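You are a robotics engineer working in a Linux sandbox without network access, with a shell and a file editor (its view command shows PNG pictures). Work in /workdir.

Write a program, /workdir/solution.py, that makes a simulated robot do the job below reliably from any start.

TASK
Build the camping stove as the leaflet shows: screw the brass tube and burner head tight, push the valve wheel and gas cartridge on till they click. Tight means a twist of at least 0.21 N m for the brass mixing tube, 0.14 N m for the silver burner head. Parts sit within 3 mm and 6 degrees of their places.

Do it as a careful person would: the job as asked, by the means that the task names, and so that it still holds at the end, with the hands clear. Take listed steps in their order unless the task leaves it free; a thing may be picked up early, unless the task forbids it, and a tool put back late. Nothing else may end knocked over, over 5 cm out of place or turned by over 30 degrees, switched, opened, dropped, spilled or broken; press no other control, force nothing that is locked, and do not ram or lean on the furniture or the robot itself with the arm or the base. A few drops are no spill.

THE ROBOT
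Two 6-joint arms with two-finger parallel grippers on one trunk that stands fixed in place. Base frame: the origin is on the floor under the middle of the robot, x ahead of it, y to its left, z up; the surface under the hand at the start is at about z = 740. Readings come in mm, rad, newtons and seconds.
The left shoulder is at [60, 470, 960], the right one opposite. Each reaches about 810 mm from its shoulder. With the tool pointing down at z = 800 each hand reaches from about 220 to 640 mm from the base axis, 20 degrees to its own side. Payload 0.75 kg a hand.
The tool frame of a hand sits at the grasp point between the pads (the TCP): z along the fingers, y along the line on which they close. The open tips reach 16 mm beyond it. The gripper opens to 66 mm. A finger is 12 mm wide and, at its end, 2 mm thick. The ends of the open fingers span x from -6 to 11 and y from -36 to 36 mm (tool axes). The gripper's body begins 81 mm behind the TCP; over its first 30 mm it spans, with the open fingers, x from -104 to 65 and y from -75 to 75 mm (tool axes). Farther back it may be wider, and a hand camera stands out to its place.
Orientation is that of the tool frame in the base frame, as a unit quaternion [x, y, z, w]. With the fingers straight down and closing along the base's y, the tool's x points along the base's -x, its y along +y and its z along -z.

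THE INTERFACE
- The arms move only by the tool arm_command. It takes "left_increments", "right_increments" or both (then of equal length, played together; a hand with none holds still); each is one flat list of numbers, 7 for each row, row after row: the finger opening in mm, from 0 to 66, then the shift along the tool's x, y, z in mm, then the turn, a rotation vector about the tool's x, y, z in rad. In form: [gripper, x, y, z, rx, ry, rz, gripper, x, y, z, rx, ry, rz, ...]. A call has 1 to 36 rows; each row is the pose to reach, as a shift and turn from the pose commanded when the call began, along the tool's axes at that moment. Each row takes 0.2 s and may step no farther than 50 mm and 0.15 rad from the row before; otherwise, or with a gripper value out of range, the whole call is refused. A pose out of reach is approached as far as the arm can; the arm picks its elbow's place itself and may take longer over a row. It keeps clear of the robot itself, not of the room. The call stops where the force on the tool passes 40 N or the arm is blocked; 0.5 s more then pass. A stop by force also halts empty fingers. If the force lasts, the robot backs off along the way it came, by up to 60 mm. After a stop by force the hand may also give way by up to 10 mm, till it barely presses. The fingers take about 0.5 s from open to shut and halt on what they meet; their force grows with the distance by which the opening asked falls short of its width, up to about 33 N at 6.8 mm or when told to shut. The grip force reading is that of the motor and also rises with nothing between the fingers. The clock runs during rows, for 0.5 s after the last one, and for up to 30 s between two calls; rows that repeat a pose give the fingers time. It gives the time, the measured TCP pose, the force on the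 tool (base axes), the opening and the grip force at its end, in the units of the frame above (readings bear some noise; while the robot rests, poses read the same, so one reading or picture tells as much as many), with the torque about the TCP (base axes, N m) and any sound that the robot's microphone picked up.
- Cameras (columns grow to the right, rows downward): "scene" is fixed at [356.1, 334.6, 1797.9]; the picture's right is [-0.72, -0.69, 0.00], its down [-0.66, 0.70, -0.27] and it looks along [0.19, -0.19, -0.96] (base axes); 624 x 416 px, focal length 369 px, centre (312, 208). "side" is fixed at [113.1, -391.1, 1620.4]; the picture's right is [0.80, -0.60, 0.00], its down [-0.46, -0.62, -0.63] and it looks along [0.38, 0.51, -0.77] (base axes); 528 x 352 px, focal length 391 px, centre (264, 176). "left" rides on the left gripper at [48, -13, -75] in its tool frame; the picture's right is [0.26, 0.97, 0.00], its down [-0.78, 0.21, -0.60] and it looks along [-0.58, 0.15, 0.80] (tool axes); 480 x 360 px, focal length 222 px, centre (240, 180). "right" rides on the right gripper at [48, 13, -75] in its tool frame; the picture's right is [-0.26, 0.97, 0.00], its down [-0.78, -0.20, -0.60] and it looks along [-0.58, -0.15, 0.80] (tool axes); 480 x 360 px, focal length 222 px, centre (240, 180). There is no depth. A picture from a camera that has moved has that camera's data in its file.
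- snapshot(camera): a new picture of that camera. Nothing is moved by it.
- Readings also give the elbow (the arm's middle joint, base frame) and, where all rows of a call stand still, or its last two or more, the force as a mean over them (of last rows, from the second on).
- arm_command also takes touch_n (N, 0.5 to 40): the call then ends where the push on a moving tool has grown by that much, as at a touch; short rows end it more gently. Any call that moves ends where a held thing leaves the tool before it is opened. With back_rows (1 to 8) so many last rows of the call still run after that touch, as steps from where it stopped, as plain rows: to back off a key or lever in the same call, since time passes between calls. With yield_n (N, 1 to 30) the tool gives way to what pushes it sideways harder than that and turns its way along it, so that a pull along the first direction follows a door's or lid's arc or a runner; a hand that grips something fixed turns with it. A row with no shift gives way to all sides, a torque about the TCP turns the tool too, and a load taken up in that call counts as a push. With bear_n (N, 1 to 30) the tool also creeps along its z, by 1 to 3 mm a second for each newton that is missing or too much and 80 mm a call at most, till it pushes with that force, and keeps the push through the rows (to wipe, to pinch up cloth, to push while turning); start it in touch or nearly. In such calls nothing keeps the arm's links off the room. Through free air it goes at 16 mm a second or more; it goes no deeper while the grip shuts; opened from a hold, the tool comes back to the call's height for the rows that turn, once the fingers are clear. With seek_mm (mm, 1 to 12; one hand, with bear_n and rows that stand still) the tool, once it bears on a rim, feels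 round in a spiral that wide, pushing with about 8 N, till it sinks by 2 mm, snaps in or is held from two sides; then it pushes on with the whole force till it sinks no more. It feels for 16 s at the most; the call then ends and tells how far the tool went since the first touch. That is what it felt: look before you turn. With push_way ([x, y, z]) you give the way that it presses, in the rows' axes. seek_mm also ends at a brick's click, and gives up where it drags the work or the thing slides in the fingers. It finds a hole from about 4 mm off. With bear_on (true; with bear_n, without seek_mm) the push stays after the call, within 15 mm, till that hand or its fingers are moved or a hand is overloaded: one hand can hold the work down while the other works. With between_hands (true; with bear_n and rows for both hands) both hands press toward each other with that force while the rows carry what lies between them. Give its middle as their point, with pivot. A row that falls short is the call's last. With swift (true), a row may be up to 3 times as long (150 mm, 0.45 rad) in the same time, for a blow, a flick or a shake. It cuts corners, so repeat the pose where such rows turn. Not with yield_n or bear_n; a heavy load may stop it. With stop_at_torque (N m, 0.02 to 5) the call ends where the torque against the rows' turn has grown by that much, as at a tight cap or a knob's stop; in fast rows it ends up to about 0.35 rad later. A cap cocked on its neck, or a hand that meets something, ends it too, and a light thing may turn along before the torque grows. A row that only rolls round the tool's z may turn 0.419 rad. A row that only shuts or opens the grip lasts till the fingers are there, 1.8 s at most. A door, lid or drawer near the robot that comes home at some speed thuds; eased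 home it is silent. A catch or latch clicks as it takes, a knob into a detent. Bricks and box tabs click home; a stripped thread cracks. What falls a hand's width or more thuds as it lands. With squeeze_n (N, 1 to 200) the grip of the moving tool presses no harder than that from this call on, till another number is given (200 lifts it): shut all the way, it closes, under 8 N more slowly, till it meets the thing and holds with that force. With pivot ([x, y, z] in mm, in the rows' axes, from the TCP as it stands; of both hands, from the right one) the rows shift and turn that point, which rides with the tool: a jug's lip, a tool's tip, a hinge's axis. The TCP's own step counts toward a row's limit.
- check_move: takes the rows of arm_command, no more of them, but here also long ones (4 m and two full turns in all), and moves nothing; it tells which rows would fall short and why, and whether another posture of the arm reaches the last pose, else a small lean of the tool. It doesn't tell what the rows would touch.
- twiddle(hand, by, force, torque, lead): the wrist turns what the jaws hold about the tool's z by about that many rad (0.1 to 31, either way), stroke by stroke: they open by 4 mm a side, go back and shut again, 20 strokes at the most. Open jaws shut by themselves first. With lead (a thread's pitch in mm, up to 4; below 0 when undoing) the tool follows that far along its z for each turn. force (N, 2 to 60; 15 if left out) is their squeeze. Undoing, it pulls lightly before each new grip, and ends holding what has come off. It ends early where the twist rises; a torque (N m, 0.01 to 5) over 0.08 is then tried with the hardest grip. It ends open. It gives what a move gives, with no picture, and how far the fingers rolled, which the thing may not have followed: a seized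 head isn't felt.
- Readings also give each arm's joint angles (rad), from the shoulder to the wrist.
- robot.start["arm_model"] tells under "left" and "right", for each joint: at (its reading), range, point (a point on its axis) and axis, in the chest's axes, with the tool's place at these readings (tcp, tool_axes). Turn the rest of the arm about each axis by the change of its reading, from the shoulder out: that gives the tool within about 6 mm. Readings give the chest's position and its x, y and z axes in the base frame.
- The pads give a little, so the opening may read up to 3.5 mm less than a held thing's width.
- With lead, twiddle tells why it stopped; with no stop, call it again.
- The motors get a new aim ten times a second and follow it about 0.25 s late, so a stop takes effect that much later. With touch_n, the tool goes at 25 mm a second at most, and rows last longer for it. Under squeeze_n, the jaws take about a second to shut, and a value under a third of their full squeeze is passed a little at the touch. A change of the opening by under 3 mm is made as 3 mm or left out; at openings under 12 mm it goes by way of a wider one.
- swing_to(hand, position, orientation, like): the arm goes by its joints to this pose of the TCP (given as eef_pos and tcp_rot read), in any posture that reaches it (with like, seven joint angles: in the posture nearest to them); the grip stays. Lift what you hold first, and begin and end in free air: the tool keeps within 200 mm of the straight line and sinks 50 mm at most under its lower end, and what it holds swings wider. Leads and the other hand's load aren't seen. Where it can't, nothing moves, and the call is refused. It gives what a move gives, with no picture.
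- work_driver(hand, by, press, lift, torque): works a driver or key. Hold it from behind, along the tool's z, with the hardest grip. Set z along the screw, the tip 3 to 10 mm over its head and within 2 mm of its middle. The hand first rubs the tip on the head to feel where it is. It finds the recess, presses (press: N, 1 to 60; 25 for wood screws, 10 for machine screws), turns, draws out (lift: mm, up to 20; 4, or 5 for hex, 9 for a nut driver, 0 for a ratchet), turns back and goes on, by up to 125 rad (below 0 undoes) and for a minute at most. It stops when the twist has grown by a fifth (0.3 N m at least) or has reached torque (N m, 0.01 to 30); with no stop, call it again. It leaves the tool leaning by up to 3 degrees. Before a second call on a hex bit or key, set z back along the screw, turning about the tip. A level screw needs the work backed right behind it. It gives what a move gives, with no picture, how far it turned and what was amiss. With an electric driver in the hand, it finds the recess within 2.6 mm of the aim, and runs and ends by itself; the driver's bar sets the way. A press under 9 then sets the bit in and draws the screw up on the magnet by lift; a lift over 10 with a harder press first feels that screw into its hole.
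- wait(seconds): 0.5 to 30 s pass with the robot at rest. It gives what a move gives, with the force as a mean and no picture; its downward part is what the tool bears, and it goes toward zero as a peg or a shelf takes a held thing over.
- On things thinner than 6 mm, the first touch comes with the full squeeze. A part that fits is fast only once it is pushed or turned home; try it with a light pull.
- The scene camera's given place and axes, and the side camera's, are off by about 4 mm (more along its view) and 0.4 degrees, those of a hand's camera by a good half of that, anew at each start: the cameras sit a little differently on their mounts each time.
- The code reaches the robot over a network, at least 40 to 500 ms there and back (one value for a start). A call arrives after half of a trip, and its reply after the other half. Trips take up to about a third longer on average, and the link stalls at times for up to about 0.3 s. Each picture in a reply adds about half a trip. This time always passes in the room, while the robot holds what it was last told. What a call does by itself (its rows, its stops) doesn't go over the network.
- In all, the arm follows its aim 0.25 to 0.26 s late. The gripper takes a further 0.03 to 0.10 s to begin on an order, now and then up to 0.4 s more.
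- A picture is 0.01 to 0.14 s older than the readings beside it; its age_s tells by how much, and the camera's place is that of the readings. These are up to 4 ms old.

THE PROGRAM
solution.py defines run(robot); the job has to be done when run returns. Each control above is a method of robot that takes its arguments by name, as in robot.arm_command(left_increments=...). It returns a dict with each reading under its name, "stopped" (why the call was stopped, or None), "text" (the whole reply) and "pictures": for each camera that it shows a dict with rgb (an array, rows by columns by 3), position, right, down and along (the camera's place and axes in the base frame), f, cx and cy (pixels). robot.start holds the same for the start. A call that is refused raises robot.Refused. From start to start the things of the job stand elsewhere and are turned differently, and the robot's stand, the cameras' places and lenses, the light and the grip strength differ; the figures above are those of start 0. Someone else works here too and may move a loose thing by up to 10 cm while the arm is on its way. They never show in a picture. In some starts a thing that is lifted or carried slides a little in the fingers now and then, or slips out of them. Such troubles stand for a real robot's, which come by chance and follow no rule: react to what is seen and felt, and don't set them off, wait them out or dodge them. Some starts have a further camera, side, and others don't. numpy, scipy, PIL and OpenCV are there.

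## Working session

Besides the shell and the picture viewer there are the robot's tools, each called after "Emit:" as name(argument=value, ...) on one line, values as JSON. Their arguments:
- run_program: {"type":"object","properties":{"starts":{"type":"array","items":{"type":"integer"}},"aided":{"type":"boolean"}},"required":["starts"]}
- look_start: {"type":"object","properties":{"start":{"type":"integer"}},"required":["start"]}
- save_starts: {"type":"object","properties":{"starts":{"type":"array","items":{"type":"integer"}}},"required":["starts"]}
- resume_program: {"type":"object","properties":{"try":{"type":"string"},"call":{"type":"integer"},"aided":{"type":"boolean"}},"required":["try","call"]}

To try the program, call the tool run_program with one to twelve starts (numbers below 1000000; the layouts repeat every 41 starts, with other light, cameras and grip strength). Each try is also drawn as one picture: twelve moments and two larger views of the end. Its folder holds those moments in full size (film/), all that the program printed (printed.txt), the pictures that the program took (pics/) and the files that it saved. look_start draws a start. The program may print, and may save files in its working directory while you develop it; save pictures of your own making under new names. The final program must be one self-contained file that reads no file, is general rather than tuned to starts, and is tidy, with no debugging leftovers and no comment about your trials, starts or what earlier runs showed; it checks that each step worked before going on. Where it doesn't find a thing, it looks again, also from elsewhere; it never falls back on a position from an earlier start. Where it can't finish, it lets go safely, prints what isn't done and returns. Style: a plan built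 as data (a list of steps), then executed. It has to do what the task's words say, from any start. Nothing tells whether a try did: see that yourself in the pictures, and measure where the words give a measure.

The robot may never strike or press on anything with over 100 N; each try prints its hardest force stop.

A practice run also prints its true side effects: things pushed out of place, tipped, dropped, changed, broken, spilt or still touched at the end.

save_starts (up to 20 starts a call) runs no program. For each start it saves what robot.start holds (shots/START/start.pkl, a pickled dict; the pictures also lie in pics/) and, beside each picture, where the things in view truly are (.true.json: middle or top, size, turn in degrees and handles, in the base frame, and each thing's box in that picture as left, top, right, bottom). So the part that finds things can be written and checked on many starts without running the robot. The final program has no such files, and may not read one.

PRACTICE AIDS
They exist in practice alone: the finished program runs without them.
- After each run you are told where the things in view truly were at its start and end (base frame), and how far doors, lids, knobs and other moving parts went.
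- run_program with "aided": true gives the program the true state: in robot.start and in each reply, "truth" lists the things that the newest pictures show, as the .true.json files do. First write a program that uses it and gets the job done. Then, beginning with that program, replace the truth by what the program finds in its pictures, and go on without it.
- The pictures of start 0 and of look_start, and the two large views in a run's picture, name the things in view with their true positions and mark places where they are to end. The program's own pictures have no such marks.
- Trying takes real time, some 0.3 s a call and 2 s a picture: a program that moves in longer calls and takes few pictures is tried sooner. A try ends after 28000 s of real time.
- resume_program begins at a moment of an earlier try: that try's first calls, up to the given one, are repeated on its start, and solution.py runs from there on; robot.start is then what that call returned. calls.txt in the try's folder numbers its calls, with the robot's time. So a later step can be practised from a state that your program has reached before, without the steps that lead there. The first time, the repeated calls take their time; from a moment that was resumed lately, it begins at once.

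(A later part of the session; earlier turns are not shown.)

```bash
cd /workdir/src; cat g_grasp.py h_skill.py
```

```text
# ---------------------------------------------------------------- choosing hands and grasps
DOWN = pose(R=np.diag([-1.0, 1.0, -1.0]))
LIFT = np.array([0, 0, 22.0])
LYING = spread(1.0, 1.0, 0.2, 0.2, 0.2, 1.0)
RACKED = spread(0.5, 0.6, 0.2, 3, 0.5, 1.5)


def pinch(tip, tilt, heading=0.0):
    """The tool's pose with the middle of the finger ends at tip, leaning about its closing line."""
    return pose(tip) @ turn(EZ, heading) @ turn(EY, tilt) @ DOWN @ shift(-3, 0, -16)


class Sort:
    """How a sort of part is held: grasps as (tool pose in the part, cost), and its symmetries."""

    def __init__(self, width, opening, room, grasps, turns, doubt=LYING):
        self.width, self.opening, self.room, self.doubt = width, opening, room, doubt
        self.grasps = sorted(grasps, key=lambda grasp: grasp[1])
        self.turns = [turn(EZ, 2 * np.pi * k / turns) for k in range(turns)]


def round_grasps(middle, least, headings=(0.0,)):
    """Grasps across an upright round part: the pads at height middle, the ends above least."""
    grasps = []
    for tilt in np.arange(-50, 51, 10) * DEG:
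        height = max(middle - 8 * np.cos(tilt), least + 6 * abs(np.sin(tilt)))
        for heading in headings:
            tip = rot(EZ * heading) @ [-5 * np.sin(tilt), 0, height]
            grasps.append((pinch(tip, tilt, heading), 6 * tilt ** 2))
    return grasps


def plate_grasps(points, tilts):
    """Grasps of a plate by its faces, with the pads at these (x, z, cost)."""
    return [(pinch((x - 6 * np.sin(tilt), 0, z - 6 * np.cos(tilt)), tilt), cost + 1.5 * tilt ** 2)
            for x, z, cost in points for tilt in np.array(tilts) * DEG]


def cartridge_grasps():
    """Grasps across the cartridge; the tool lies at right angles to it or leans along it."""
    return [(shift(z=z) @ turn(EY, np.pi / 2 + tilt) @ shift(z=-beyond) @ pinch((0, 0, 0), 0),
             ((z - 100) / 25) ** 2 + 2 * tilt ** 2 + (14 - beyond) / 4)
            for z in (100, 120, 140) for tilt in np.arange(-45, 46, 15) * DEG for beyond in (14, 8)]


SORTS = {
    DISH: Sort(54.1, 66, 3, round_grasps(9, 5.6, (0.0, np.pi)), 3),
    TUBE: Sort(19.6, 40, 4, round_grasps(15, 5), 24),
    HEAD: Sort(42.2, 60, 1.5, round_grasps(6, 2.4), 24),
    WHEEL: Sort(25, 42, 2.5, round_grasps(11, 3.5), 24),
    POT_ARM: Sort(3, 20, 6, [(turn(EZ, flip) @ G, cost) for flip in (0, np.pi) for G, cost in
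                          plate_grasps([(0, 48, 0), (0, 61, 0.5)], range(-80, 81, 10))], 1, RACKED),
    PETAL: Sort(2, 18, 6, plate_grasps([(0, 38, 0), (0, 48, 0.5), (14, 40, 1), (-14, 40, 1)], range(-90, 91, 10)), 2, RACKED),
    CARTRIDGE: Sort(65, 66, 4, cartridge_grasps(), 36, spread(1, 1, 2, 0.5, 0.5, 0.01)),
}


class Way:
    """How a hand holds a part at some place: which of its like turns, the grasp and the posture."""

    def __init__(self, arm, place, turn, grasp, cost, q):
        self.arm, self.turn, self.grasp, self.cost, self.q = arm, turn, grasp, cost, q
        self.T = place @ turn


def cheapest(plans):
    """The best of some plans (cost, way, way)."""
    return min(plans, key=lambda plan: plan[0], default=(np.inf, None, None))


class Planner:
    """Finds the hands, grasps and postures in which a part can be taken, passed on and set down."""

    def __init__(self, bench):
        self.bench = bench

    def strain(self, arm, q):
        """The cost of a posture: it grows toward the ends of the arm's reach and of its joints."""
        if q is None:
            return np.inf
        stretch = arm.chain.stretch(arm.chain.tool(q))
        room = np.minimum(q - arm.chain.low, arm.chain.high - q)[[1, 3, 4, 5]].min()
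        return (max(0, stretch - 575) / 15) ** 2 + (max(0, 0.5 - room) / 0.3) ** 2 \
            + (max(0, 0.5 - abs(q[4])) / 0.3) ** 2 + 0.03 * q[5] ** 2 + 0.2 * q[3] ** 2

    def way(self, arm, thing, place, turns, grasp, out, back=45):
        """The easiest way to hold a part at a place, in one of these turns, or None.

        out is the shift (board axes) that takes the part clear; the open hand leaves backward.
        """
        sort, bench = SORTS[thing.shape], self.bench
        other = bench.other(arm)
        ignore = (thing,) if other.held is thing and np.allclose(place, thing.T) else (thing, other)
        postures = [(S, arm.solve(place @ S @ grasp)) for S in turns]
        ways = [Way(arm, place, S, grasp, self.strain(arm, q), q) for S, q in postures if q is not None]
        best = None
        for way in sorted(ways, key=lambda way: way.cost):
            if best and way.cost >= best.cost:
                break
            tool = way.T @ grasp
            stops = [(tool @ shift(z=-far), sort.opening) for far in range(0, back + 1, 15)]
            stops += [(pose(out * share) @ tool, sort.width) for share in (1, 0.5) if out.any()]
            room = sort.room
            for T, opening in stops:
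                q = arm.solve(T, way.q)
                inside = q is not None and np.abs(q - way.q).max() < 0.7
                room = bench.clearance(arm, q, opening, ignore=ignore, limit=room) if inside else 0
                if room < 1:
                    break
            else:
                way.cost += 4 * (1 - room / sort.room) ** 2
                best = way if not best or way.cost < best.cost else best
        return best

    def options(self, thing, place, out, arms=None):
        """For each hand and grasp the easiest way to hold a part at a place."""
        sort, ways = SORTS[thing.shape], {}
        for arm in arms or self.bench.arms:
            for k, (grasp, cost) in enumerate(sort.grasps):
                way = self.way(arm, thing, place, sort.turns, grasp, out)
                if way:
                    way.cost += cost / 2
                    ways[arm, k] = way
        return ways

    def direct(self, takes, sets):
        """The best plan to take and set down with the same hand and grasp."""
        return cheapest((takes[key].cost + sets[key].cost, takes[key], sets[key]) for key in takes if key in sets)

    def halt(self, thing, takes, sets):
        """The best plan to stand a part on a free spot of the board, for the other hand to take it from."""
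        bench, size = self.bench, np.abs(thing.shape.skin[:, 0]).max()
        others = [other for other in bench.things.values() if other is not thing and other.shape is not TABLE]
        spots = [shift(x, y) for x in np.arange(size - 155, 155 - size, 15) for y in range(-400, 120, 15)]
        spots.sort(key=lambda T: max(np.linalg.norm((arm.board @ T)[:3, 3] - arm.chain.shoulder) for arm in bench.arms))
        free = (T for T in spots if all(apart(thing.shape, T @ shift(z=12 * (other.shape is BOARD)), other.shape,
                                              other.T, 18) >= (11 if other.shape is BOARD else 18) for other in others))
        plans = []
        for k, T in enumerate(itertools.islice(free, 0, 18, 3)):
            there = self.options(thing, T @ turn(EZ, k * 20 * DEG), LIFT)
            cost, take, set_down = self.direct(takes, there)
            plans.append((cost + self.direct(there, sets)[0], take, set_down))
        return cheapest(plans)

    def meeting(self, thing, takes, sets):
        """The best plan to hold a part out in the air, for the other hand to take it from."""
        sort = SORTS[thing.shape]
        hand, plans = hand_shape(sort.opening), []
        pairs = sorted(((a, b) for a in takes.values() for b in sets.values() if a.arm is not b.arm),
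                       key=lambda pair: pair[0].cost + pair[1].cost)
        roomy = ((a, b, S) for a, b in pairs for S in sort.turns
                 if all(apart(hand, a.grasp @ shift(z=-one), hand, S @ b.grasp @ shift(z=-two), 6) >= 6
                        for one, two in ((0, 0), (0, 20), (20, 0))))
        for a, b, S in itertools.islice(roomy, 12):
            places = [inv(a.arm.board) @ shift(370, 0, 950) @ turn(EZ, heading * DEG) @ turn(EY, tilt * DEG)
                      for heading in range(0, 360, 20) for tilt in range(-60, 61, 20)]
            for T in places:
                q = a.arm.solve(T @ a.grasp)
                cost = self.strain(a.arm, q) + self.strain(b.arm, b.arm.solve(T @ S @ b.grasp))
                for arm, tool in ((a.arm, T @ a.grasp), (b.arm, T @ S @ b.grasp)):
                    cost += 3 * max(0, tool[2, 2] + 0.4) + 3 * max(0, tool[1, 2] * np.sign(arm.chain.shoulder[1]) + 0.3)
                plans.append((a.cost + b.cost + cost, a, Way(a.arm, T, np.eye(4), a.grasp, cost, q)))
        return cheapest(plans)

    def stroke(self, thing):
        """The best plan to turn a round part: (cost, way at the start of a stroke, angle of the stroke)."""
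        sort, plans = SORTS[thing.shape], []
        place, step = pose(thing.T[:3, 3]), 2 * np.pi / len(sort.turns)
        for arm, (grasp, cost) in itertools.product(self.bench.arms, sort.grasps):
            if cheapest(plans)[0] < cost + 2:
                continue
            ways = [self.way(arm, thing, place, [S], grasp, np.zeros(3), back=15) for S in sort.turns]
            for first, way in enumerate(ways):
                run = [way]
                while way and len(run) < 12:
                    after = ways[first - len(run)]
                    if not after or np.abs(after.q - run[-1].q).max() > 0.6:
                        break
                    run.append(after)
                    angle = step * (len(run) - 1)
                    plans.append((cost + 6 / angle + max(way.cost for way in run), run[0], angle))
        return cheapest(plans)


# ---------------------------------------------------------------- skills
PADS = np.array([3.0, 0, 13])
PASSED = spread(1.2, 1.2, 1.2, 0.7, 1, 0.7)
NESTED = spread(0.7, 0.7, 0.4, 0.15, 0.15, 0.5)
FIRM = spread(0.1, 0.1, 0.1, 0.1, 0.1, 0.1)


class Seat:
    """Where a part belongs on its bearer. It meets the rim that high (mm along z), and is inside below that."""

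    def __init__(self, bearer, rest, rim, inside):
        self.bearer, self.rest, self.rim, self.inside = bearer, rest, rim, inside

    @property
    def T(self):
        return self.bearer.T @ self.rest


class Worker:
    """Takes parts, carries them and sets them down."""

    def __init__(self, bench):
        self.bench, self.robot, self.things = bench, bench.robot, bench.things
        self.planner = Planner(bench)

    def park(self, arm):
        """Takes a hand up and out to its own side."""
        side = 1 if arm is self.bench.left else -1
        goal = arm.chain.solve(shift(370, side * 400, 1040) @ DOWN)
        if np.abs(goal - arm.q).max() > 0.1:
            self.bench.travel(arm, goal)

    def calibrate(self, arm):
        """Looks at the stove and the racks from several sides, to learn how the readings err."""
        bench = self.bench
        self.park(bench.other(arm))
        toward = inv(arm.board)[:3, :3] @ (arm.board[:3, 3] - arm.chain.shoulder)
        bearing = np.arctan2(toward[1], toward[0])
        seen = 0
        for heading, distance in ((0, 340), (1.0, 300), (-1.0, 290), (0, 230), (1.9, 260), (-1.9, 260), (-0.5, 200)):
            point = (0, 50 if arm is bench.left else -30, 20)
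            views = (bench.viewpoint(arm, point, bearing + heading * share, tilt, distance + more)
                     for more in (0, 60) for share in (1, 0.7, 0.4) for tilt in np.arange(0.1, 1.2, 0.2))
            q = next((q for q in views if q is not None), None)
            if q is not None:
                bench.travel(arm, q)
                seen += bench.look(arm).located
        if seen < 3:
            raise Trouble(f"the {arm.side} hand doesn't recognise the stove")

    def hover(self, arm, T, near=None):
        q = arm.solve(T, near)
        if q is None:
            raise Trouble(f"the {arm.side} hand can't reach that far")
        self.bench.travel(arm, q)

    # Taking and setting down.
    def pick(self, thing, way):
        """Takes a part in the planned way: from where it stands, or from the other hand."""
        arm, bench, sort = way.arm, self.bench, SORTS[thing.shape]
        giver = thing.bearer if isinstance(thing.bearer, Arm) else None
        thing.rest, thing.cov, thing.landmark = thing.rest @ way.turn, carried(thing.cov, way.turn), False
        if not giver:
            self.park(bench.other(arm))
        arm.opening = sort.opening
        self.hover(arm, thing.T @ way.grasp @ shift(z=-45), way.q)
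        for back in (20, 8, 0):
            if not bench.measure(arm, bench.look(arm), thing, PASSED if giver else sort.doubt, least=0.45):
                raise Trouble(f"the {thing.name} isn't where it was")
            arm.glide(thing.T @ way.grasp @ shift(z=-back), pace=0.5)
        arm.settle(thing.T @ way.grasp)
        width = arm.grip(0)
        NOTE("pick", arm.side, thing.name, "gap", width, "off", gap(thing.T @ way.grasp, arm.tool()) * [1, 1, 1, 57, 57, 57])
        if not sort.width - 4.5 < width < sort.width + 2:
            raise Trouble(f"the fingers shut to {width:.0f} mm on the {thing.name}")
        self.take(arm, thing)
        if giver:
            self.withdraw(giver, sort.opening)
            self.park(giver)
        else:
            arm.glide(pose(LIFT) @ arm.tool(), pace=0.4, free=False)

    def take(self, arm, thing):
        """Notes that the hand holds a part, which the fingers have centred and set straight."""
        rest = inv(arm.tool()) @ thing.T
        held = put(inv(rest), PADS) * [thing.shape in (PETAL, POT_ARM), 0, 1]
        at = put(rest, held) * [1, 0, 1]
        rest = pose(R=rot(np.cross(rest[:3, 1] * np.sign(rest[1, 1]), EY))) @ rest
        rest[:3, 3] += at - put(rest, held)
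        thing.bearer, thing.rest, arm.held = arm, rest, thing
        thing.cov = self.in_hand(thing, 0.6, 0.8)

    def in_hand(self, thing, slide, swing):
        """The doubt about a held part that may slide (mm) and swing (degrees) between the pads."""
        return carried(spread(slide, 0.2, slide, 0.3, swing, 0.3), pose(-PADS) @ thing.rest)

    def withdraw(self, arm, opening):
        """Opens the hand and backs it away."""
        arm.held = None
        arm.relax()
        arm.grip(opening)
        arm.glide(arm.tool() @ shift(z=-45), partly=True, pace=0.5, free=False)

    def let_go(self, arm, bearer, cov, T=None):
        thing = arm.held
        thing.lay(bearer, cov, T)
        self.withdraw(arm, SORTS[thing.shape].opening)

    def set_down(self, way):
        """Stands the held part on the board."""
        arm, thing = way.arm, way.arm.held
        self.hover(arm, pose(LIFT) @ way.T @ inv(thing.rest), way.q)
        self.check_hold(arm, self.bench.look(arm))
        arm.glide(shift(z=5) @ way.T @ inv(thing.rest), pace=0.5)
        for depth in (3, 6, 9):
            arm.glide(shift(z=-depth) @ way.T @ inv(thing.rest), pace=0.25, free=False)
            if thing.T[2, 3] > 2 - depth:
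                break
        NOTE("set down", thing.name, gap(way.T, thing.T))
        self.let_go(arm, None, spread(2, 2, 0.2, 0.2, 0.2, 2), pose(thing.T[:3, 3] * [1, 1, 0], way.T[:3, :3]))

    def fetch(self, thing, seat):
        """Gets a part into a hand that can bring it to its seat; gives the way to hold it there."""
        planner, flat = self.planner, thing.shape in (PETAL, POT_ARM)
        sets = planner.options(thing, seat.T, seat.T[:3, 2] * (seat.rim + 8))
        for patience in (3, np.inf):
            giver = thing.bearer if isinstance(thing.bearer, Arm) else None
            takes = planner.options(thing, thing.T, LIFT * (not giver), giver and [self.bench.other(giver)])
            if not takes or not sets:
                break
            cost, take, way = planner.direct(takes, sets)
            if cost > patience + sum(min(way.cost for way in ways.values()) for ways in (takes, sets)):
                relay, first, stop = (planner.meeting if flat else planner.halt)(thing, takes, sets)
                NOTE("relay", relay, "direct", cost)
                if relay + 1 < cost:
                    self.pick(thing, first)
                    if flat:
                        self.hover(stop.arm, stop.T @ inv(thing.rest), stop.q)
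                        self.check_hold(stop.arm, self.bench.look(stop.arm))
                    else:
                        self.set_down(stop)
                    continue
            if take:
                NOTE("direct", cost, "stretch", way.arm.chain.stretch(way.arm.chain.tool(way.q)), "tilt", np.arccos(-way.grasp[2, 2]) / DEG)
                self.pick(thing, take)
                return way
        raise Trouble(f"no hand can bring the {thing.name} to its place")

    def check_hold(self, arm, picture):
        """Sees how the held part sits in the fingers."""
        thing = arm.held
        TRACE("tight", arm, self.bench.fit(arm, picture, thing))
        self.bench.measure(arm, picture, thing, self.in_hand(thing, 1.0, 2.5), least=0.35)

    # Fitting parts together.
    def sight(self, arm, seat):
        """Looks where the stove is; gives the picture."""
        bench = self.bench
        picture = bench.look(arm)
        bench.measure(arm, picture, self.things["body"], NESTED, least=0.4)
        if seat.bearer.shape is DISH:
            bench.measure(arm, picture, seat.bearer, spread(0.2, 0.2, 0.1, 0.1, 0.1, 0.5), least=0.4)
        return picture

    def insert(self, way, seat):
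        """Lowers the held part into its seat. Where it stands on the rim, the next likeliest spot is tried."""
        arm, thing = way.arm, way.arm.held
        seat.rest = seat.rest @ way.turn
        spin = 0.12 * (len(SORTS[thing.shape].turns) > 6)

        def lower(aim, height, angle=0.0, **options):
            arm.glide(seat.T @ shift(*aim, height) @ turn(EZ, angle) @ inv(thing.rest), partly=True, **options)
            NOTE("  lower", aim, height, "->", gap(seat.T, thing.T) * [1, 1, 1, 57, 57, 57], arm.reading("wrist_force"))
            return gap(seat.T, thing.T)[:3]

        spots = np.mgrid[-4:4.1:0.25, -4:4.1:0.25].reshape(2, -1).T
        odds, aim = (1 + (spots ** 2).sum(1) / 1.5) ** -2, np.zeros(2)
        self.hover(arm, seat.T @ shift(z=seat.rim + 16) @ inv(thing.rest), way.q)
        for _ in range(12):
            self.check_hold(arm, self.sight(arm, seat))
            lower(aim, seat.rim + 8, pace=0.4)
            lower(aim, seat.rim + 4, pace=0.3)
            self.check_hold(arm, self.sight(arm, seat))
            arm.settle(seat.T @ shift(*aim, seat.rim + 3), thing.rest, slack=(0.5, 0.5, 1.5))
            for depth, angle in ((6, 0), (9, -spin), (11, spin), (13, 0)):
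                at = lower(aim, seat.rim - depth, angle, pace=0.2, free=False)
                if at[2] < seat.inside:
                    return
            odds = odds * (1 - 0.8 * np.exp(-(((spots - at[:2]) ** 2).sum(1) / 1.5) ** 2))
            aim = spots[cv2.GaussianBlur(odds.reshape(33, 33), (0, 0), 3).argmax()]
            lower(aim, seat.rim + 14, pace=0.4, free=False)
        raise Trouble(f"the {thing.name} doesn't go into its seat")

    def press(self, arm, seat, depth, **options):
        """Pushes the held part along its seat toward depth mm beyond the end; gives the height that is left."""
        thing = arm.held
        at = gap(seat.T, thing.T)
        arm.glide(seat.T @ shift(*at[:2] / 2, -depth) @ inv(thing.rest), partly=True, pace=0.2, free=False, **options)
        NOTE("  press", depth, "->", gap(seat.T, thing.T) * [1, 1, 1, 57, 57, 57], arm.reading("wrist_force"), odd(arm))
        return gap(seat.T, thing.T)[2]

    def swing(self, arm, axis, tool, start, end, **options):
        """Takes the tool round the z axis of a frame, between two angles from its pose tool."""
        q, path = arm.q, []
        for angle in np.linspace(start, end, int(abs(end - start) / 0.05) + 2)[1:]:
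            q = arm.solve(axis @ turn(EZ, angle) @ inv(axis) @ tool, q)
            if q is None:
                break
            path.append(q)
        if path:
            arm.follow(path, **options)

    def twist(self, arm):
        """The twist that the hand puts on an upright part: the torque on its last joint, less the friction."""
        along = arm.chain.tool(arm.q)[:3, 2]
        torques = [arm.reading("moment") @ along]
        while abs(torques[0]) > 0.15 and len(torques) < 4:
            arm.note(self.robot.wait(seconds=0.5))
            torques.append(arm.reading("moment") @ along)
        return (np.mean(torques) * np.sign(along[2]) - 0.04) / abs(along[2])

    def screw(self, thing, seat, goal):
        """Turns a part that stands on its thread, stroke by stroke, till the twist is goal; gives the most that it was."""
        sort, bench = SORTS[thing.shape], self.bench
        _, way, span = self.planner.stroke(thing)
        if way is None:
            raise Trouble(f"no hand can turn the {thing.name}")
        arm, most, spent = way.arm, 0.0, 0.0
        NOTE("stroke", arm.side, span, "tilt", np.arccos(-way.grasp[2, 2]) / DEG, way.q)
        self.park(bench.other(arm))
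        arm.opening = sort.opening
        self.hover(arm, way.T @ way.grasp @ shift(z=-15), way.q)
        for _ in range(int(45 / span)):
            if not bench.measure(arm, self.sight(arm, seat), thing, spread(0.2, 0.2, 1, 0.3, 0.3, 0.01), least=0.4):
                raise Trouble(f"the {thing.name} isn't on its thread")
            height, axis = gap(seat.T, thing.T)[2], pose(thing.T[:3, 3])
            tool = axis @ way.turn @ way.grasp
            arm.glide(tool, pace=0.4)
            arm.settle(tool)
            arm.grip(0)
            angle = twist = 0.0
            while angle < span and most < goal:
                step = min(0.15 if height < 1.5 and twist > 0.09 else 0.5, span - angle + 1e-6)
                self.swing(arm, axis, shift(z=-3 if height > 1.5 else -1) @ tool, -angle, -angle - step, pace=0.6, free=False)
                angle, twist = angle + step, self.twist(arm)
                NOTE("   turn", angle, "h", height, "twist", twist, "lag", (arm.aim - arm.q - arm.lag[:, 0])[5] * 1e3, gap(axis @ turn(EZ, -angle) @ inv(axis) @ tool, arm.tool())[:3], arm.reading("wrist_force"))
                if height < 1.5:
                    most, spent = max(most, twist), spent + step
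            arm.relax()
            arm.grip(sort.opening)
            tell(bench, thing.name)
            if most >= goal or spent > 14:
                break
            self.swing(arm, axis, shift(z=1) @ tool, -angle, 0)
        self.withdraw(arm, sort.opening)
        return most
```

```bash
cd /workdir; cat mk.sh; cat src/x_dev.py src/e11.py; cat mock.py dv.py; cat t4.py
```

```text
#!/bin/bash
cd /workdir; cat src/a_geom.py src/b_vis.py src/c_kin.py src/d_things.py src/e_arm.py src/f_bench.py $(ls src/[g-h]_*.py 2>/dev/null) src/x_dev.py src/$1.py > solution.py; python -c "exec(open('solution.py').read())"


import pickle, time
LOG=[]; VERB=[1]
np.set_printoptions(precision=2,suppress=True,linewidth=170)
def TRACE(tag,arm,fit):
    if VERB[0]: print(f'  {arm.side[0]} {tag} n{fit.count} sup{fit.support:.2f} z{fit.surprise:.1f}',np.r_[fit.x[:3],fit.x[3:]/DEG] if tag!='look' else (lambda g:np.r_[g[:3],g[3:]/DEG])(gap(inv(fit.start),inv(fit.T))))
    p=fit.picture
    if not hasattr(p,'rec'):
        p.rec=dict(rgb=p.rgb,f=p.f,side=arm.side,fits=[],tag=TAG[0],q=arm.q,gap=float(arm.reading('finger_gap')),t=arm.reply['time_s'],truth=arm.reply.get('truth')); LOG.append(p.rec)
    B=BENCH[0]
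    p.rec.update(cam=arm.camera(),tool=arm.tool(),otool=B.other(arm).tool(),ogap=float(B.other(arm).reading('finger_gap')),things={n:t.T for n,t in B.things.items()},error=arm.error)
    p.rec['fits'].append((tag,fit.T,fit.linear(*fit.visible())[0].astype(np.float32) if fit.count>0 else np.zeros((0,2)),fit.support))
TAG=['']; BENCH=[None]
def truthof(r):
    T={}
    for t in r['truth']: T.setdefault(t['name'].split()[-1],[]).append(t)
    return T
def aided(robot):
    B=Bench(robot); BENCH[0]=B
    T=truthof(robot.start); c=T['board'][0]['centre']; board=shift(c[0],c[1]+60,755); B.true=board
    for a in B.arms: a.board=board@shift(3,-2,1)
    for n,s in(('dish',DISH),('tube',TUBE),('head',HEAD),('wheel',WHEEL)):
        t=T[n][0]; B.add(n,s,inv(board)@shift(*t['centre'][:2],755)@turn(EZ,(t['yaw']+180)*DEG),spread(3,3,.3,.2,.2,3 if n=='dish' else .01))
    return B
def tell(B,*names):
    T=truthof(B.robot.snapshot(camera='scene'))
    for n in names:
        for t in T.get(n,[]): print('   truth',n,np.array(t['centre'])-B.true[:3,3],'yaw',t['yaw'],'tilt',t['tilt'],np.array(t['foot_top_z'])-755)
def save(): pickle.dump(LOG,open('log.pkl','wb'))
def view(B,arm,tag,point,heading,tilt,dist,things=(),row=100):
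    q=B.viewpoint(arm,point,heading,tilt,dist,row)
    if q is None: print('no view',tag,heading,tilt); return
    try: B.travel(arm,q)
    except Trouble as e: print(tag,e); return
    TAG[0]=tag; p=B.look(arm)
    for t in things: B.measure(arm,p,B.things[t],spread(1,1,.1,.1,.1,.01 if t!='dish' else 1))
    return p
class Counted:
    def __init__(s,r): s._r=r; s.n=0; s.start=r.start; s.Refused=r.Refused
    def __getattr__(s,k):
        f=getattr(s._r,k)
        def g(*a,**kw):
            out=f(*a,**kw); s.n+=1; return out
        return g
def run(robot):
    try: main(Counted(robot))
    finally: save()
def _ids(): return {k:v for k,v in globals().items() if isinstance(v,(Shape,type))}
def checkpoint(W,name,*more):
    ids={id(v):k for k,v in _ids().items()}; ids[id(W.robot)]='ROBOT'
    class P(pickle.Pickler):
        def persistent_id(s,o): return ids.get(id(o))
    P(open(f'ck_{name}.pkl','wb')).dump((W,W.robot.n,*more)); print('CHECKPOINT',name,'call',W.robot.n)
def resume(robot,run,name):
    import glob
    ids=_ids(); ids['ROBOT']=robot
    class U(pickle.Unpickler):
        def persistent_load(s,k): return ids[k]
    W,n,*more=U(open(glob.glob(f'/workdir/runs/{run}*/ck_{name}.pkl')[0],'rb')).load(); robot.n=n; BENCH[0]=W.bench
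    return (W,*more) if more else W
def NOTE(*a): print(f'[{max(x.reply["time_s"] for x in BENCH[0].arms):.0f}]',*[np.round(x,2) if isinstance(x,float) else x for x in a])
def odd(arm): return [l for l in arm.reply['text'].split('\n') if not l.startswith(('left_','right_','chest','time')) and 'joints allow' not in l]
MOVES=[]
_follow=Arm.follow
def _logged(s,path,*a,**k):
    q0,a0,lag=s.q,s.aim,s.lag.copy(); r=_follow(s,path,*a,**k)
    MOVES.append(dict(side=s.side,q0=q0,a0=a0,goal=path[-1],aim=s.aim,q=s.q,way=s.way.copy(),lag=lag,free=k.get('free',True),t=s.reply['time_s'],F=s.reading('wrist_force'),M=s.reading('moment'),J=s.chain.jacobian(s.q),tq=s.chain.torques(s.q),tag=TAG[0]))
    return r
Arm.follow=_logged
def save(): pickle.dump(LOG,open('log.pkl','wb')); pickle.dump(MOVES,open('moves.pkl','wb'))
def main(robot):
    B=aided(robot); L,R=B.arms; W=Worker(B); P=W.planner; T=B.things; VERB[0]=0
    W.calibrate(R); W.calibrate(L)
    body=T['body']
    for x in T.values(): x.landmark=x.name=='board'
    checkpoint(W,'cal')
    t=T['dish']; TAG[0]='dish'; S=Seat(body,shift(z=38.44)@turn(EZ,np.pi/2),10.8,2.5); way=W.fetch(t,S); arm=way.arm
    W.insert(way,S); W.press(arm,S,4); W.let_go(arm,body,LYING,S.T); B.measure(arm,W.sight(arm,S),t); tell(B,'dish','body')
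    checkpoint(W,'dish')
    for name,S,h,goal in(('tube',Seat(body,shift(z=50.44),12.3,6.5),3.7,.25),('head',Seat(body,shift(z=76.4),9,6.9),5.5,.3)):
        t=T[name]; TAG[0]=name; way=W.fetch(t,S); arm=way.arm
        W.insert(way,S); W.press(arm,S,2); W.let_go(arm,body,spread(.3,.3,1,.3,.3,.01),S.T@shift(z=h)); print('most',W.screw(t,S,goal)); t.lay(body,FIRM,S.T); tell(B,name,'body')
        checkpoint(W,name)
    t=T['wheel']; TAG[0]='wheel'; S=Seat(body,shift(0,-94.1,53),9.5,6); way=W.fetch(t,S); arm=way.arm
    checkpoint(W,'wheel',S,way); VERB[0]=1
    W.insert(way,S)
    for d in (0,5,10,15,20,25): W.press(arm,S,d); tell(B,'wheel','body')
    W.let_go(arm,body,LYING,S.T); tell(B,'wheel','body')
"""kinematic stand-in for smoke tests: python mock.py START"""
import json,sys
exec(open('solution.py').read())
class Mock:
    class Refused(Exception): pass
    def __init__(s,n):
        s.start=pickle.load(open(f'shots/{n}/start.pkl','rb')); T=json.load(open(f'shots/{n}/pics/000_scene.true.json'))['things']
        names={t['name'] for t in T}
        s.start['truth']=T+[t for t in json.load(open(f'shots/{n}/pics/000_side.true.json'))['things'] if t['name'] not in names]
        s.C={k:Chain(s.start,k) for k in('left','right')}; s.r=dict(s.start); s.r['text']=''; s.calls=s.pics=0
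        s.q={k:np.array(s.start[k+'_joint angles'])[Chain.USED] for k in s.C}; s.g={k:66 for k in s.C}
    def reply(s):
        s.r=dict(s.r); s.calls+=1
        for k,C in s.C.items():
            s.r[k+'_joint angles']=np.insert(s.q[k],2,0); s.r[k+'_eef_pos']=C.tool(s.q[k])[:3,3]
            g=s.g[k]; B=BENCH[0]; a=B.left if k=='left' else B.right
            for t in B.things.values():
                if t.shape in SORTS and t.shape.distance(put(inv(t.T)@a.tool(s.q[k]),[[3,0,10],[3,0,0]]),5)<2.5: g=max(g,SORTS[t.shape].width-1.5)
            s.r[k+'_finger_gap']=g
        return s.r
    def arm_command(s,**kw):
        for k,C in s.C.items():
            if k+'_increments' in kw:
                rows=np.array(kw[k+'_increments']).reshape(-1,7); T0=P=C.tool(s.q[k]); assert len(rows)<=36
                for r in rows:
                    T=T0@nudge(r[1:]); d=gap(P,T); assert np.linalg.norm(d[:3])<50 and np.linalg.norm(d[3:])<.15,d
                    s.q[k]=C.solve(T,s.q[k]); P=T; s.g[k]=r[0]; s.r['time_s']+=.2
                    assert (s.q[k]>C.low).all() and (s.q[k]<C.high).all(),s.q[k]
        s.r['time_s']+=.5; return s.reply()
    def snapshot(s,camera): s.pics+=1; return s.start
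    def wait(s,**k): return s.reply()
    twiddle=wait
def _look(s,arm):
    s.robot._r.pics+=1; p=type('P',(),{})(); p.located=True; return p
Bench.look=_look; Bench.measure=lambda s,*a,**k:True; Arm.BANDS=Arm.BANDS*1e-3
def save(): pass
def checkpoint(*a): pass
Bench.fit=lambda *a,**k:None
def TRACE(*a): pass
def tell(*a): pass
if __name__=='__main__':
  for n in sys.argv[1:]:
    m=Mock(int(n)); t0=time.time(); run(m); print('start',n,'calls',m.calls,'pics',m.pics,'robot s',round(m.r['time_s']),'cpu',round(time.time()-t0))
"""offline helpers, second generation"""
import json, pickle, glob, sys, time
for f in sorted(glob.glob('/workdir/src/[a-i]_*.py')): exec(open(f).read())
_s=open('/workdir/dev.py').read(); exec(_s[_s.index('def loadpic'):_s.index('def fitpix')])
_s=open('/workdir/ba.py').read(); exec(_s[_s.index('MOUNT='):])
np.set_printoptions(precision=2,suppress=True,linewidth=170)
def TRACE(*a): pass
def rundir(run): return sorted(glob.glob(f'/workdir/runs/{run}*'))[-1]
def recs(run,tags=None):
    out=[]
    for i,r in enumerate(pickle.load(open(rundir(run)+'/log.pkl','rb'))):
        if tags is None or any(r['tag'].startswith(t) for t in tags):
            h,w=r['rgb'].shape[:2]
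            p=Picture(dict(rgb=r['rgb'],f=r['f'],cx=w/2,cy=h/2,right=EX,down=EY,along=EZ,position=(0,0,0))); p.__dict__.update({k:v for k,v in r.items() if k not in('rgb','f')}); p.i=i; out.append(p)
    return out
def hands(p): return [(finger_shape(round(p.gap)),inv(p.cam)@p.tool,2.5)]
def label(im,t): cv2.putText(im,t,(3,12),0,.45,(255,0,255),1); return im
def showfits(ps,cols=4,s=400,crop='auto',out='/workdir/v/a.png',skip=('look',),gamma=.7):
    ims=[]
    for p in ps:
        sets=[(f[2],COL[i%5]) for i,f in enumerate(p.fits) if f[0] not in skip and len(f[2])]
        ims.append(label(draw(p,sets,s,crop if sets else None,gamma=gamma),f'{p.i} {p.tag} '+' '.join(f'{f[3]:.2f}' for f in p.fits)))
    tile(ims,cols,out)
exec(open('dv.py').read())
_s=open('src/x_dev.py').read(); exec(_s[_s.index('def truthof'):_s.index('def tell')]); BENCH=[None]
class Rob:
    def __init__(s,n):
        s.start=pickle.load(open(f'shots/{n}/start.pkl','rb')); T=json.load(open(f'shots/{n}/pics/000_scene.true.json'))['things']
        names={t['name'] for t in T}
        s.start['truth']=T+[t for t in json.load(open(f'shots/{n}/pics/000_side.true.json'))['things'] if t['name'] not in names]
if __name__=='__main__':
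  for n in map(int,sys.argv[1:]):
    B=aided(Rob(n)); P=Planner(B); T=B.things
    for a in B.arms: a.board=B.true
    print('start',n,B.true[:2,3]); t0=time.time()
    D=shift(z=38.44)@turn(EZ,np.pi/2)
    steps=[('dish',D,30),('tube',shift(z=50.44),20),('head',shift(z=76.4),18),('wheel',shift(0,-94.1,53),18)]
    steps+=[(f'pot arm {k+1}',D@ARM_MOUTHS[j]@shift(z=-11),20) for k,j in enumerate((2,0,1))]
    steps+=[(f'petal {k+1}',D@PETAL_MOUTHS[j]@shift(z=-10.8),20) for k,j in enumerate((3,4,5,2,0,1))]
    steps+=[('cartridge',shift(0,-121+9-184.6,33.3)@turn(EX,-np.pi/2),-20)]
    out=[]
    for name,S,h in steps:
        t=T[name]; so=SORTS[t.shape]
        a=P.options(t,t.T,np.array([0,0,22.])); b=P.options(t,S,S[:3,2]*h)
        both=sorted(((a[k].cost+b[k].cost+so.grasps[k[1]][1],k) for k in a if k in b),key=lambda x:x[0])
        def d(k): G=so.grasps[k[1]][0]; return f'{k[0].side[0]}{np.degrees(np.arccos(np.clip(-G[2,2],-1,1))):.0f}'
        best=lambda o:(lambda k:f'{d(k)}:{o[k].cost+so.grasps[k[1]][1]:.1f}')(min(o,key=lambda k:o[k].cost+so.grasps[k[1]][1])) if o else 'NONE'
        az=np.degrees(np.arctan2(S[1,3],S[0,3]))%360
        out.append(f"{name[:3]}{f'{az:.0f}' if name[0]=='p' else ''} "+(f'{d(both[0][1])}:{both[0][0]:.1f}' if both else '--')+(f'[{best(a)}>{best(b)}]' if not both or both[0][0]>5 else ''))
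        t.rest=S
    print('  ',' | '.join(out),f'{time.time()-t0:.0f}s')
```

View /workdir/start0/pics/000_scene.png

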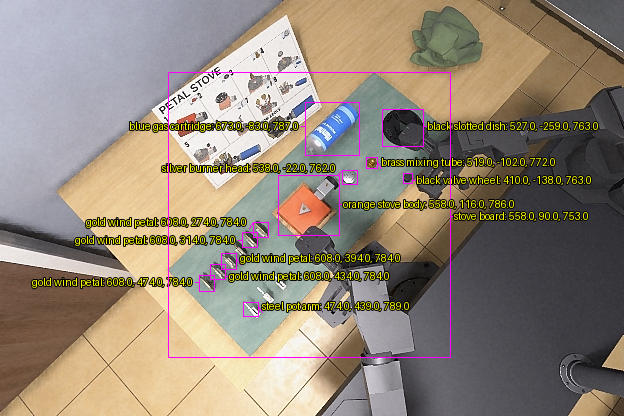

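Emit:
run_program(starts=[15], aided=true)

```text
start 15: the program ran to its end; ended at 935 s after 451 calls; force stops 0; side effects: none; picture: runs/020_start15/film.png
truly, at the start (base frame, mm): black slotted dish middle [431.0, -276.0, 763.0], turned -152.0 degrees; steel pot arm middle [324.0, 439.0, 789.0], turned 0.0 degrees; steel pot arm middle [324.0, 389.0, 789.0], turned 0.0 degrees; steel pot arm middle [324.0, 339.0, 789.0], turned 0.0 degrees; gold wind petal middle [458.0, 474.0, 784.0], turned 0.0 degrees; gold wind petal middle [458.0, 434.0, 784.0], turned 0.0 degrees; gold wind petal middle [458.0, 394.0, 784.0], turned 0.0 degrees; gold wind petal middle [458.0, 354.0, 784.0], turned 0.0 degrees; gold wind petal middle [458.0, 314.0, 784.0], turned 0.0 degrees; gold wind petal middle [458.0, 274.0, 784.0], turned 0.0 degrees; brass mixing tube middle [352.0, -150.0, 772.0], turned -23.0 degrees; silver burner head middle [319.0, 68.0, 762.0], turned 174.0 degrees; black valve wheel middle [431.0, -70.0, 763.0], turned 19.0 degrees; blue gas cartridge middle [523.0, -83.0, 787.0], turned -180.0 degrees; stove board middle [408.0, 90.0, 753.0], turned -90.0 degrees; orange stove body middle [408.0, 116.0, 786.0], turned -90.0 degrees
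truly, at the end (base frame, mm): black slotted dish middle [409.0, 150.0, 801.0], turned 150.0 degrees; steel pot arm middle [324.0, 437.0, 789.0], turned 0.0 degrees; steel pot arm middle [324.0, 387.0, 789.0], turned 0.0 degrees; steel pot arm middle [324.0, 337.0, 789.0], turned 0.0 degrees; gold wind petal middle [458.0, 472.0, 784.0], turned 0.0 degrees; gold wind petal middle [458.0, 432.0, 784.0], turned 0.0 degrees; gold wind petal middle [458.0, 392.0, 784.0], turned 0.0 degrees; gold wind petal middle [458.0, 352.0, 784.0], turned 0.0 degrees; gold wind petal middle [458.0, 312.0, 784.0], turned 0.0 degrees; gold wind petal middle [458.0, 272.0, 784.0], turned 0.0 degrees; brass mixing tube middle [409.0, 150.0, 823.0], turned -26.0 degrees; silver burner head middle [409.0, 150.0, 838.0], turned 170.0 degrees; black valve wheel middle [409.0, 56.0, 817.0], turned 25.0 degrees; blue gas cartridge middle [523.0, -84.0, 787.0], turned -180.0 degrees; stove board middle [408.0, 90.0, 753.0], turned -90.0 degrees; orange stove body middle [409.0, 117.0, 786.0], turned -90.0 degrees
0 tilt 0 [77. 90.]
[866]    turn 0.5 h 1.15 twist 0.49 lag -51.84 [-4.88  0.83 -0.16] [-4.3  5.2  0. ]
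   truth head [ 0.  0. 83.] yaw 169.0 tilt 0 [77. 90.]
most 0.49082402444461787
   truth head [ 0.  0. 83.] yaw 169.0 tilt 0 [77. 90.]
   truth body [  0. -34.  31.] yaw -91.0 tilt 0 [ 0. 63.]
CHECKPOINT head call 415
[874] direct 1.1 stretch 562.18 tilt 20.0
[900] pick right wheel gap 23.5 off [-0.17 -1.06 -0.09  0.1  -0.25  0.25]
CHECKPOINT wheel call 428
  r look n148 sup0.83 z0.6 [0.14 0.14 0.11 0.03 0.02 0.03]
  r body n556 sup0.71 z5.3 [-0.   -0.12  1.79 -0.2   0.45  0.03]
  r tight n91 sup0.78 z0.4 [ 0.05  0.05 -0.15  0.    0.06 -0.  ]
  r wheel n91 sup0.78 z0.3 [ 0.07  0.05 -0.19  0.01  0.09 -0.  ]
[910]   lower [0. 0.] 17.5 -> [ 1.5  -2.11 18.84 -0.21 -0.38 -0.01] [0.2 1.5 4.2]
[912]   lower [0. 0.] 13.5 -> [ 0.2   0.52 13.26 -0.08  0.04  0.07] [-0.6 -1.7  3.6]
  r look n147 sup0.82 z0.9 [0.13 0.15 0.03 0.03 0.02 0.02]
  r body n501 sup0.72 z1.6 [-0.28 -0.42  0.33 -0.04  0.22  0.  ]
  r tight n91 sup0.78 z0.3 [-0.04  0.03  0.07  0.02 -0.03 -0.  ]
  r wheel n91 sup0.78 z0.4 [-0.09  0.09  0.18  0.07 -0.13 -0.  ]
[915]   lower [0. 0.] 3.5 -> [ 0.24  0.92  3.85 -0.15 -0.03  0.05] [-5.6 -9.   2. ]
[916]   press 0 -> [0.09 0.68 1.28 0.11 0.06 0.01] [-2.  -1.8  3.6] []
   truth wheel [ -1. -95.  63.] yaw 30.0 tilt 0 [54. 72.]
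   truth body [  0. -34.  31.] yaw -91.0 tilt 0 [ 0. 63.]
[918]   press 5 -> [ 1.02  0.52 -0.11  0.05 -0.16  0.1 ] [-0.3  0.2  7. ] []
   truth wheel [  0. -94.  62.] yaw 30.0 tilt 0 [53. 70.]
   truth body [  0. -34.  32.] yaw -91.0 tilt 0 [ 0. 63.]
[921]   press 10 -> [ 1.61  0.1  -0.17 -0.14 -0.34 -0.13] [-3.6 -3.8 13.5] []
   truth wheel [  0. -94.  62.] yaw 29.0 tilt 0 [53. 70.]
   truth body [  0. -34.  31.] yaw -90.0 tilt 0 [ 0. 63.]
[923]   press 15 -> [ 2.8  -0.16 -0.31  0.07 -0.68 -0.08] [-4.9 -6.9 19. ] []
   truth wheel [  1. -93.  62.] yaw 29.0 tilt 0 [53. 70.]
   truth body [  0. -33.  31.] yaw -90.0 tilt 0 [ 0. 63.]
[926]   press 20 -> [ 3.61 -0.5  -0.9   0.   -0.95 -0.01] [ -9.4 -13.4  22. ] []
   truth wheel [  1. -93.  62.] yaw 27.0 tilt 0 [53. 70.]
   truth body [  1. -33.  31.] yaw -90.0 tilt 0 [ 0. 63.]
[928]   press 25 -> [ 5.54 -0.54 -3.41 -0.01 -1.16 -0.  ] [-15.3 -24.6  21.9] []
   truth wheel [  1. -93.  62.] yaw 24.0 tilt 3 [53. 71.]
   truth body [  1. -33.  31.] yaw -90.0 tilt 0 [ 0. 63.]
   truth wheel [  1. -94.  62.] yaw 25.0 tilt 0 [53. 70.]
   truth body [  1. -33.  31.] yaw -90.0 tilt 0 [ 0. 63.]
```

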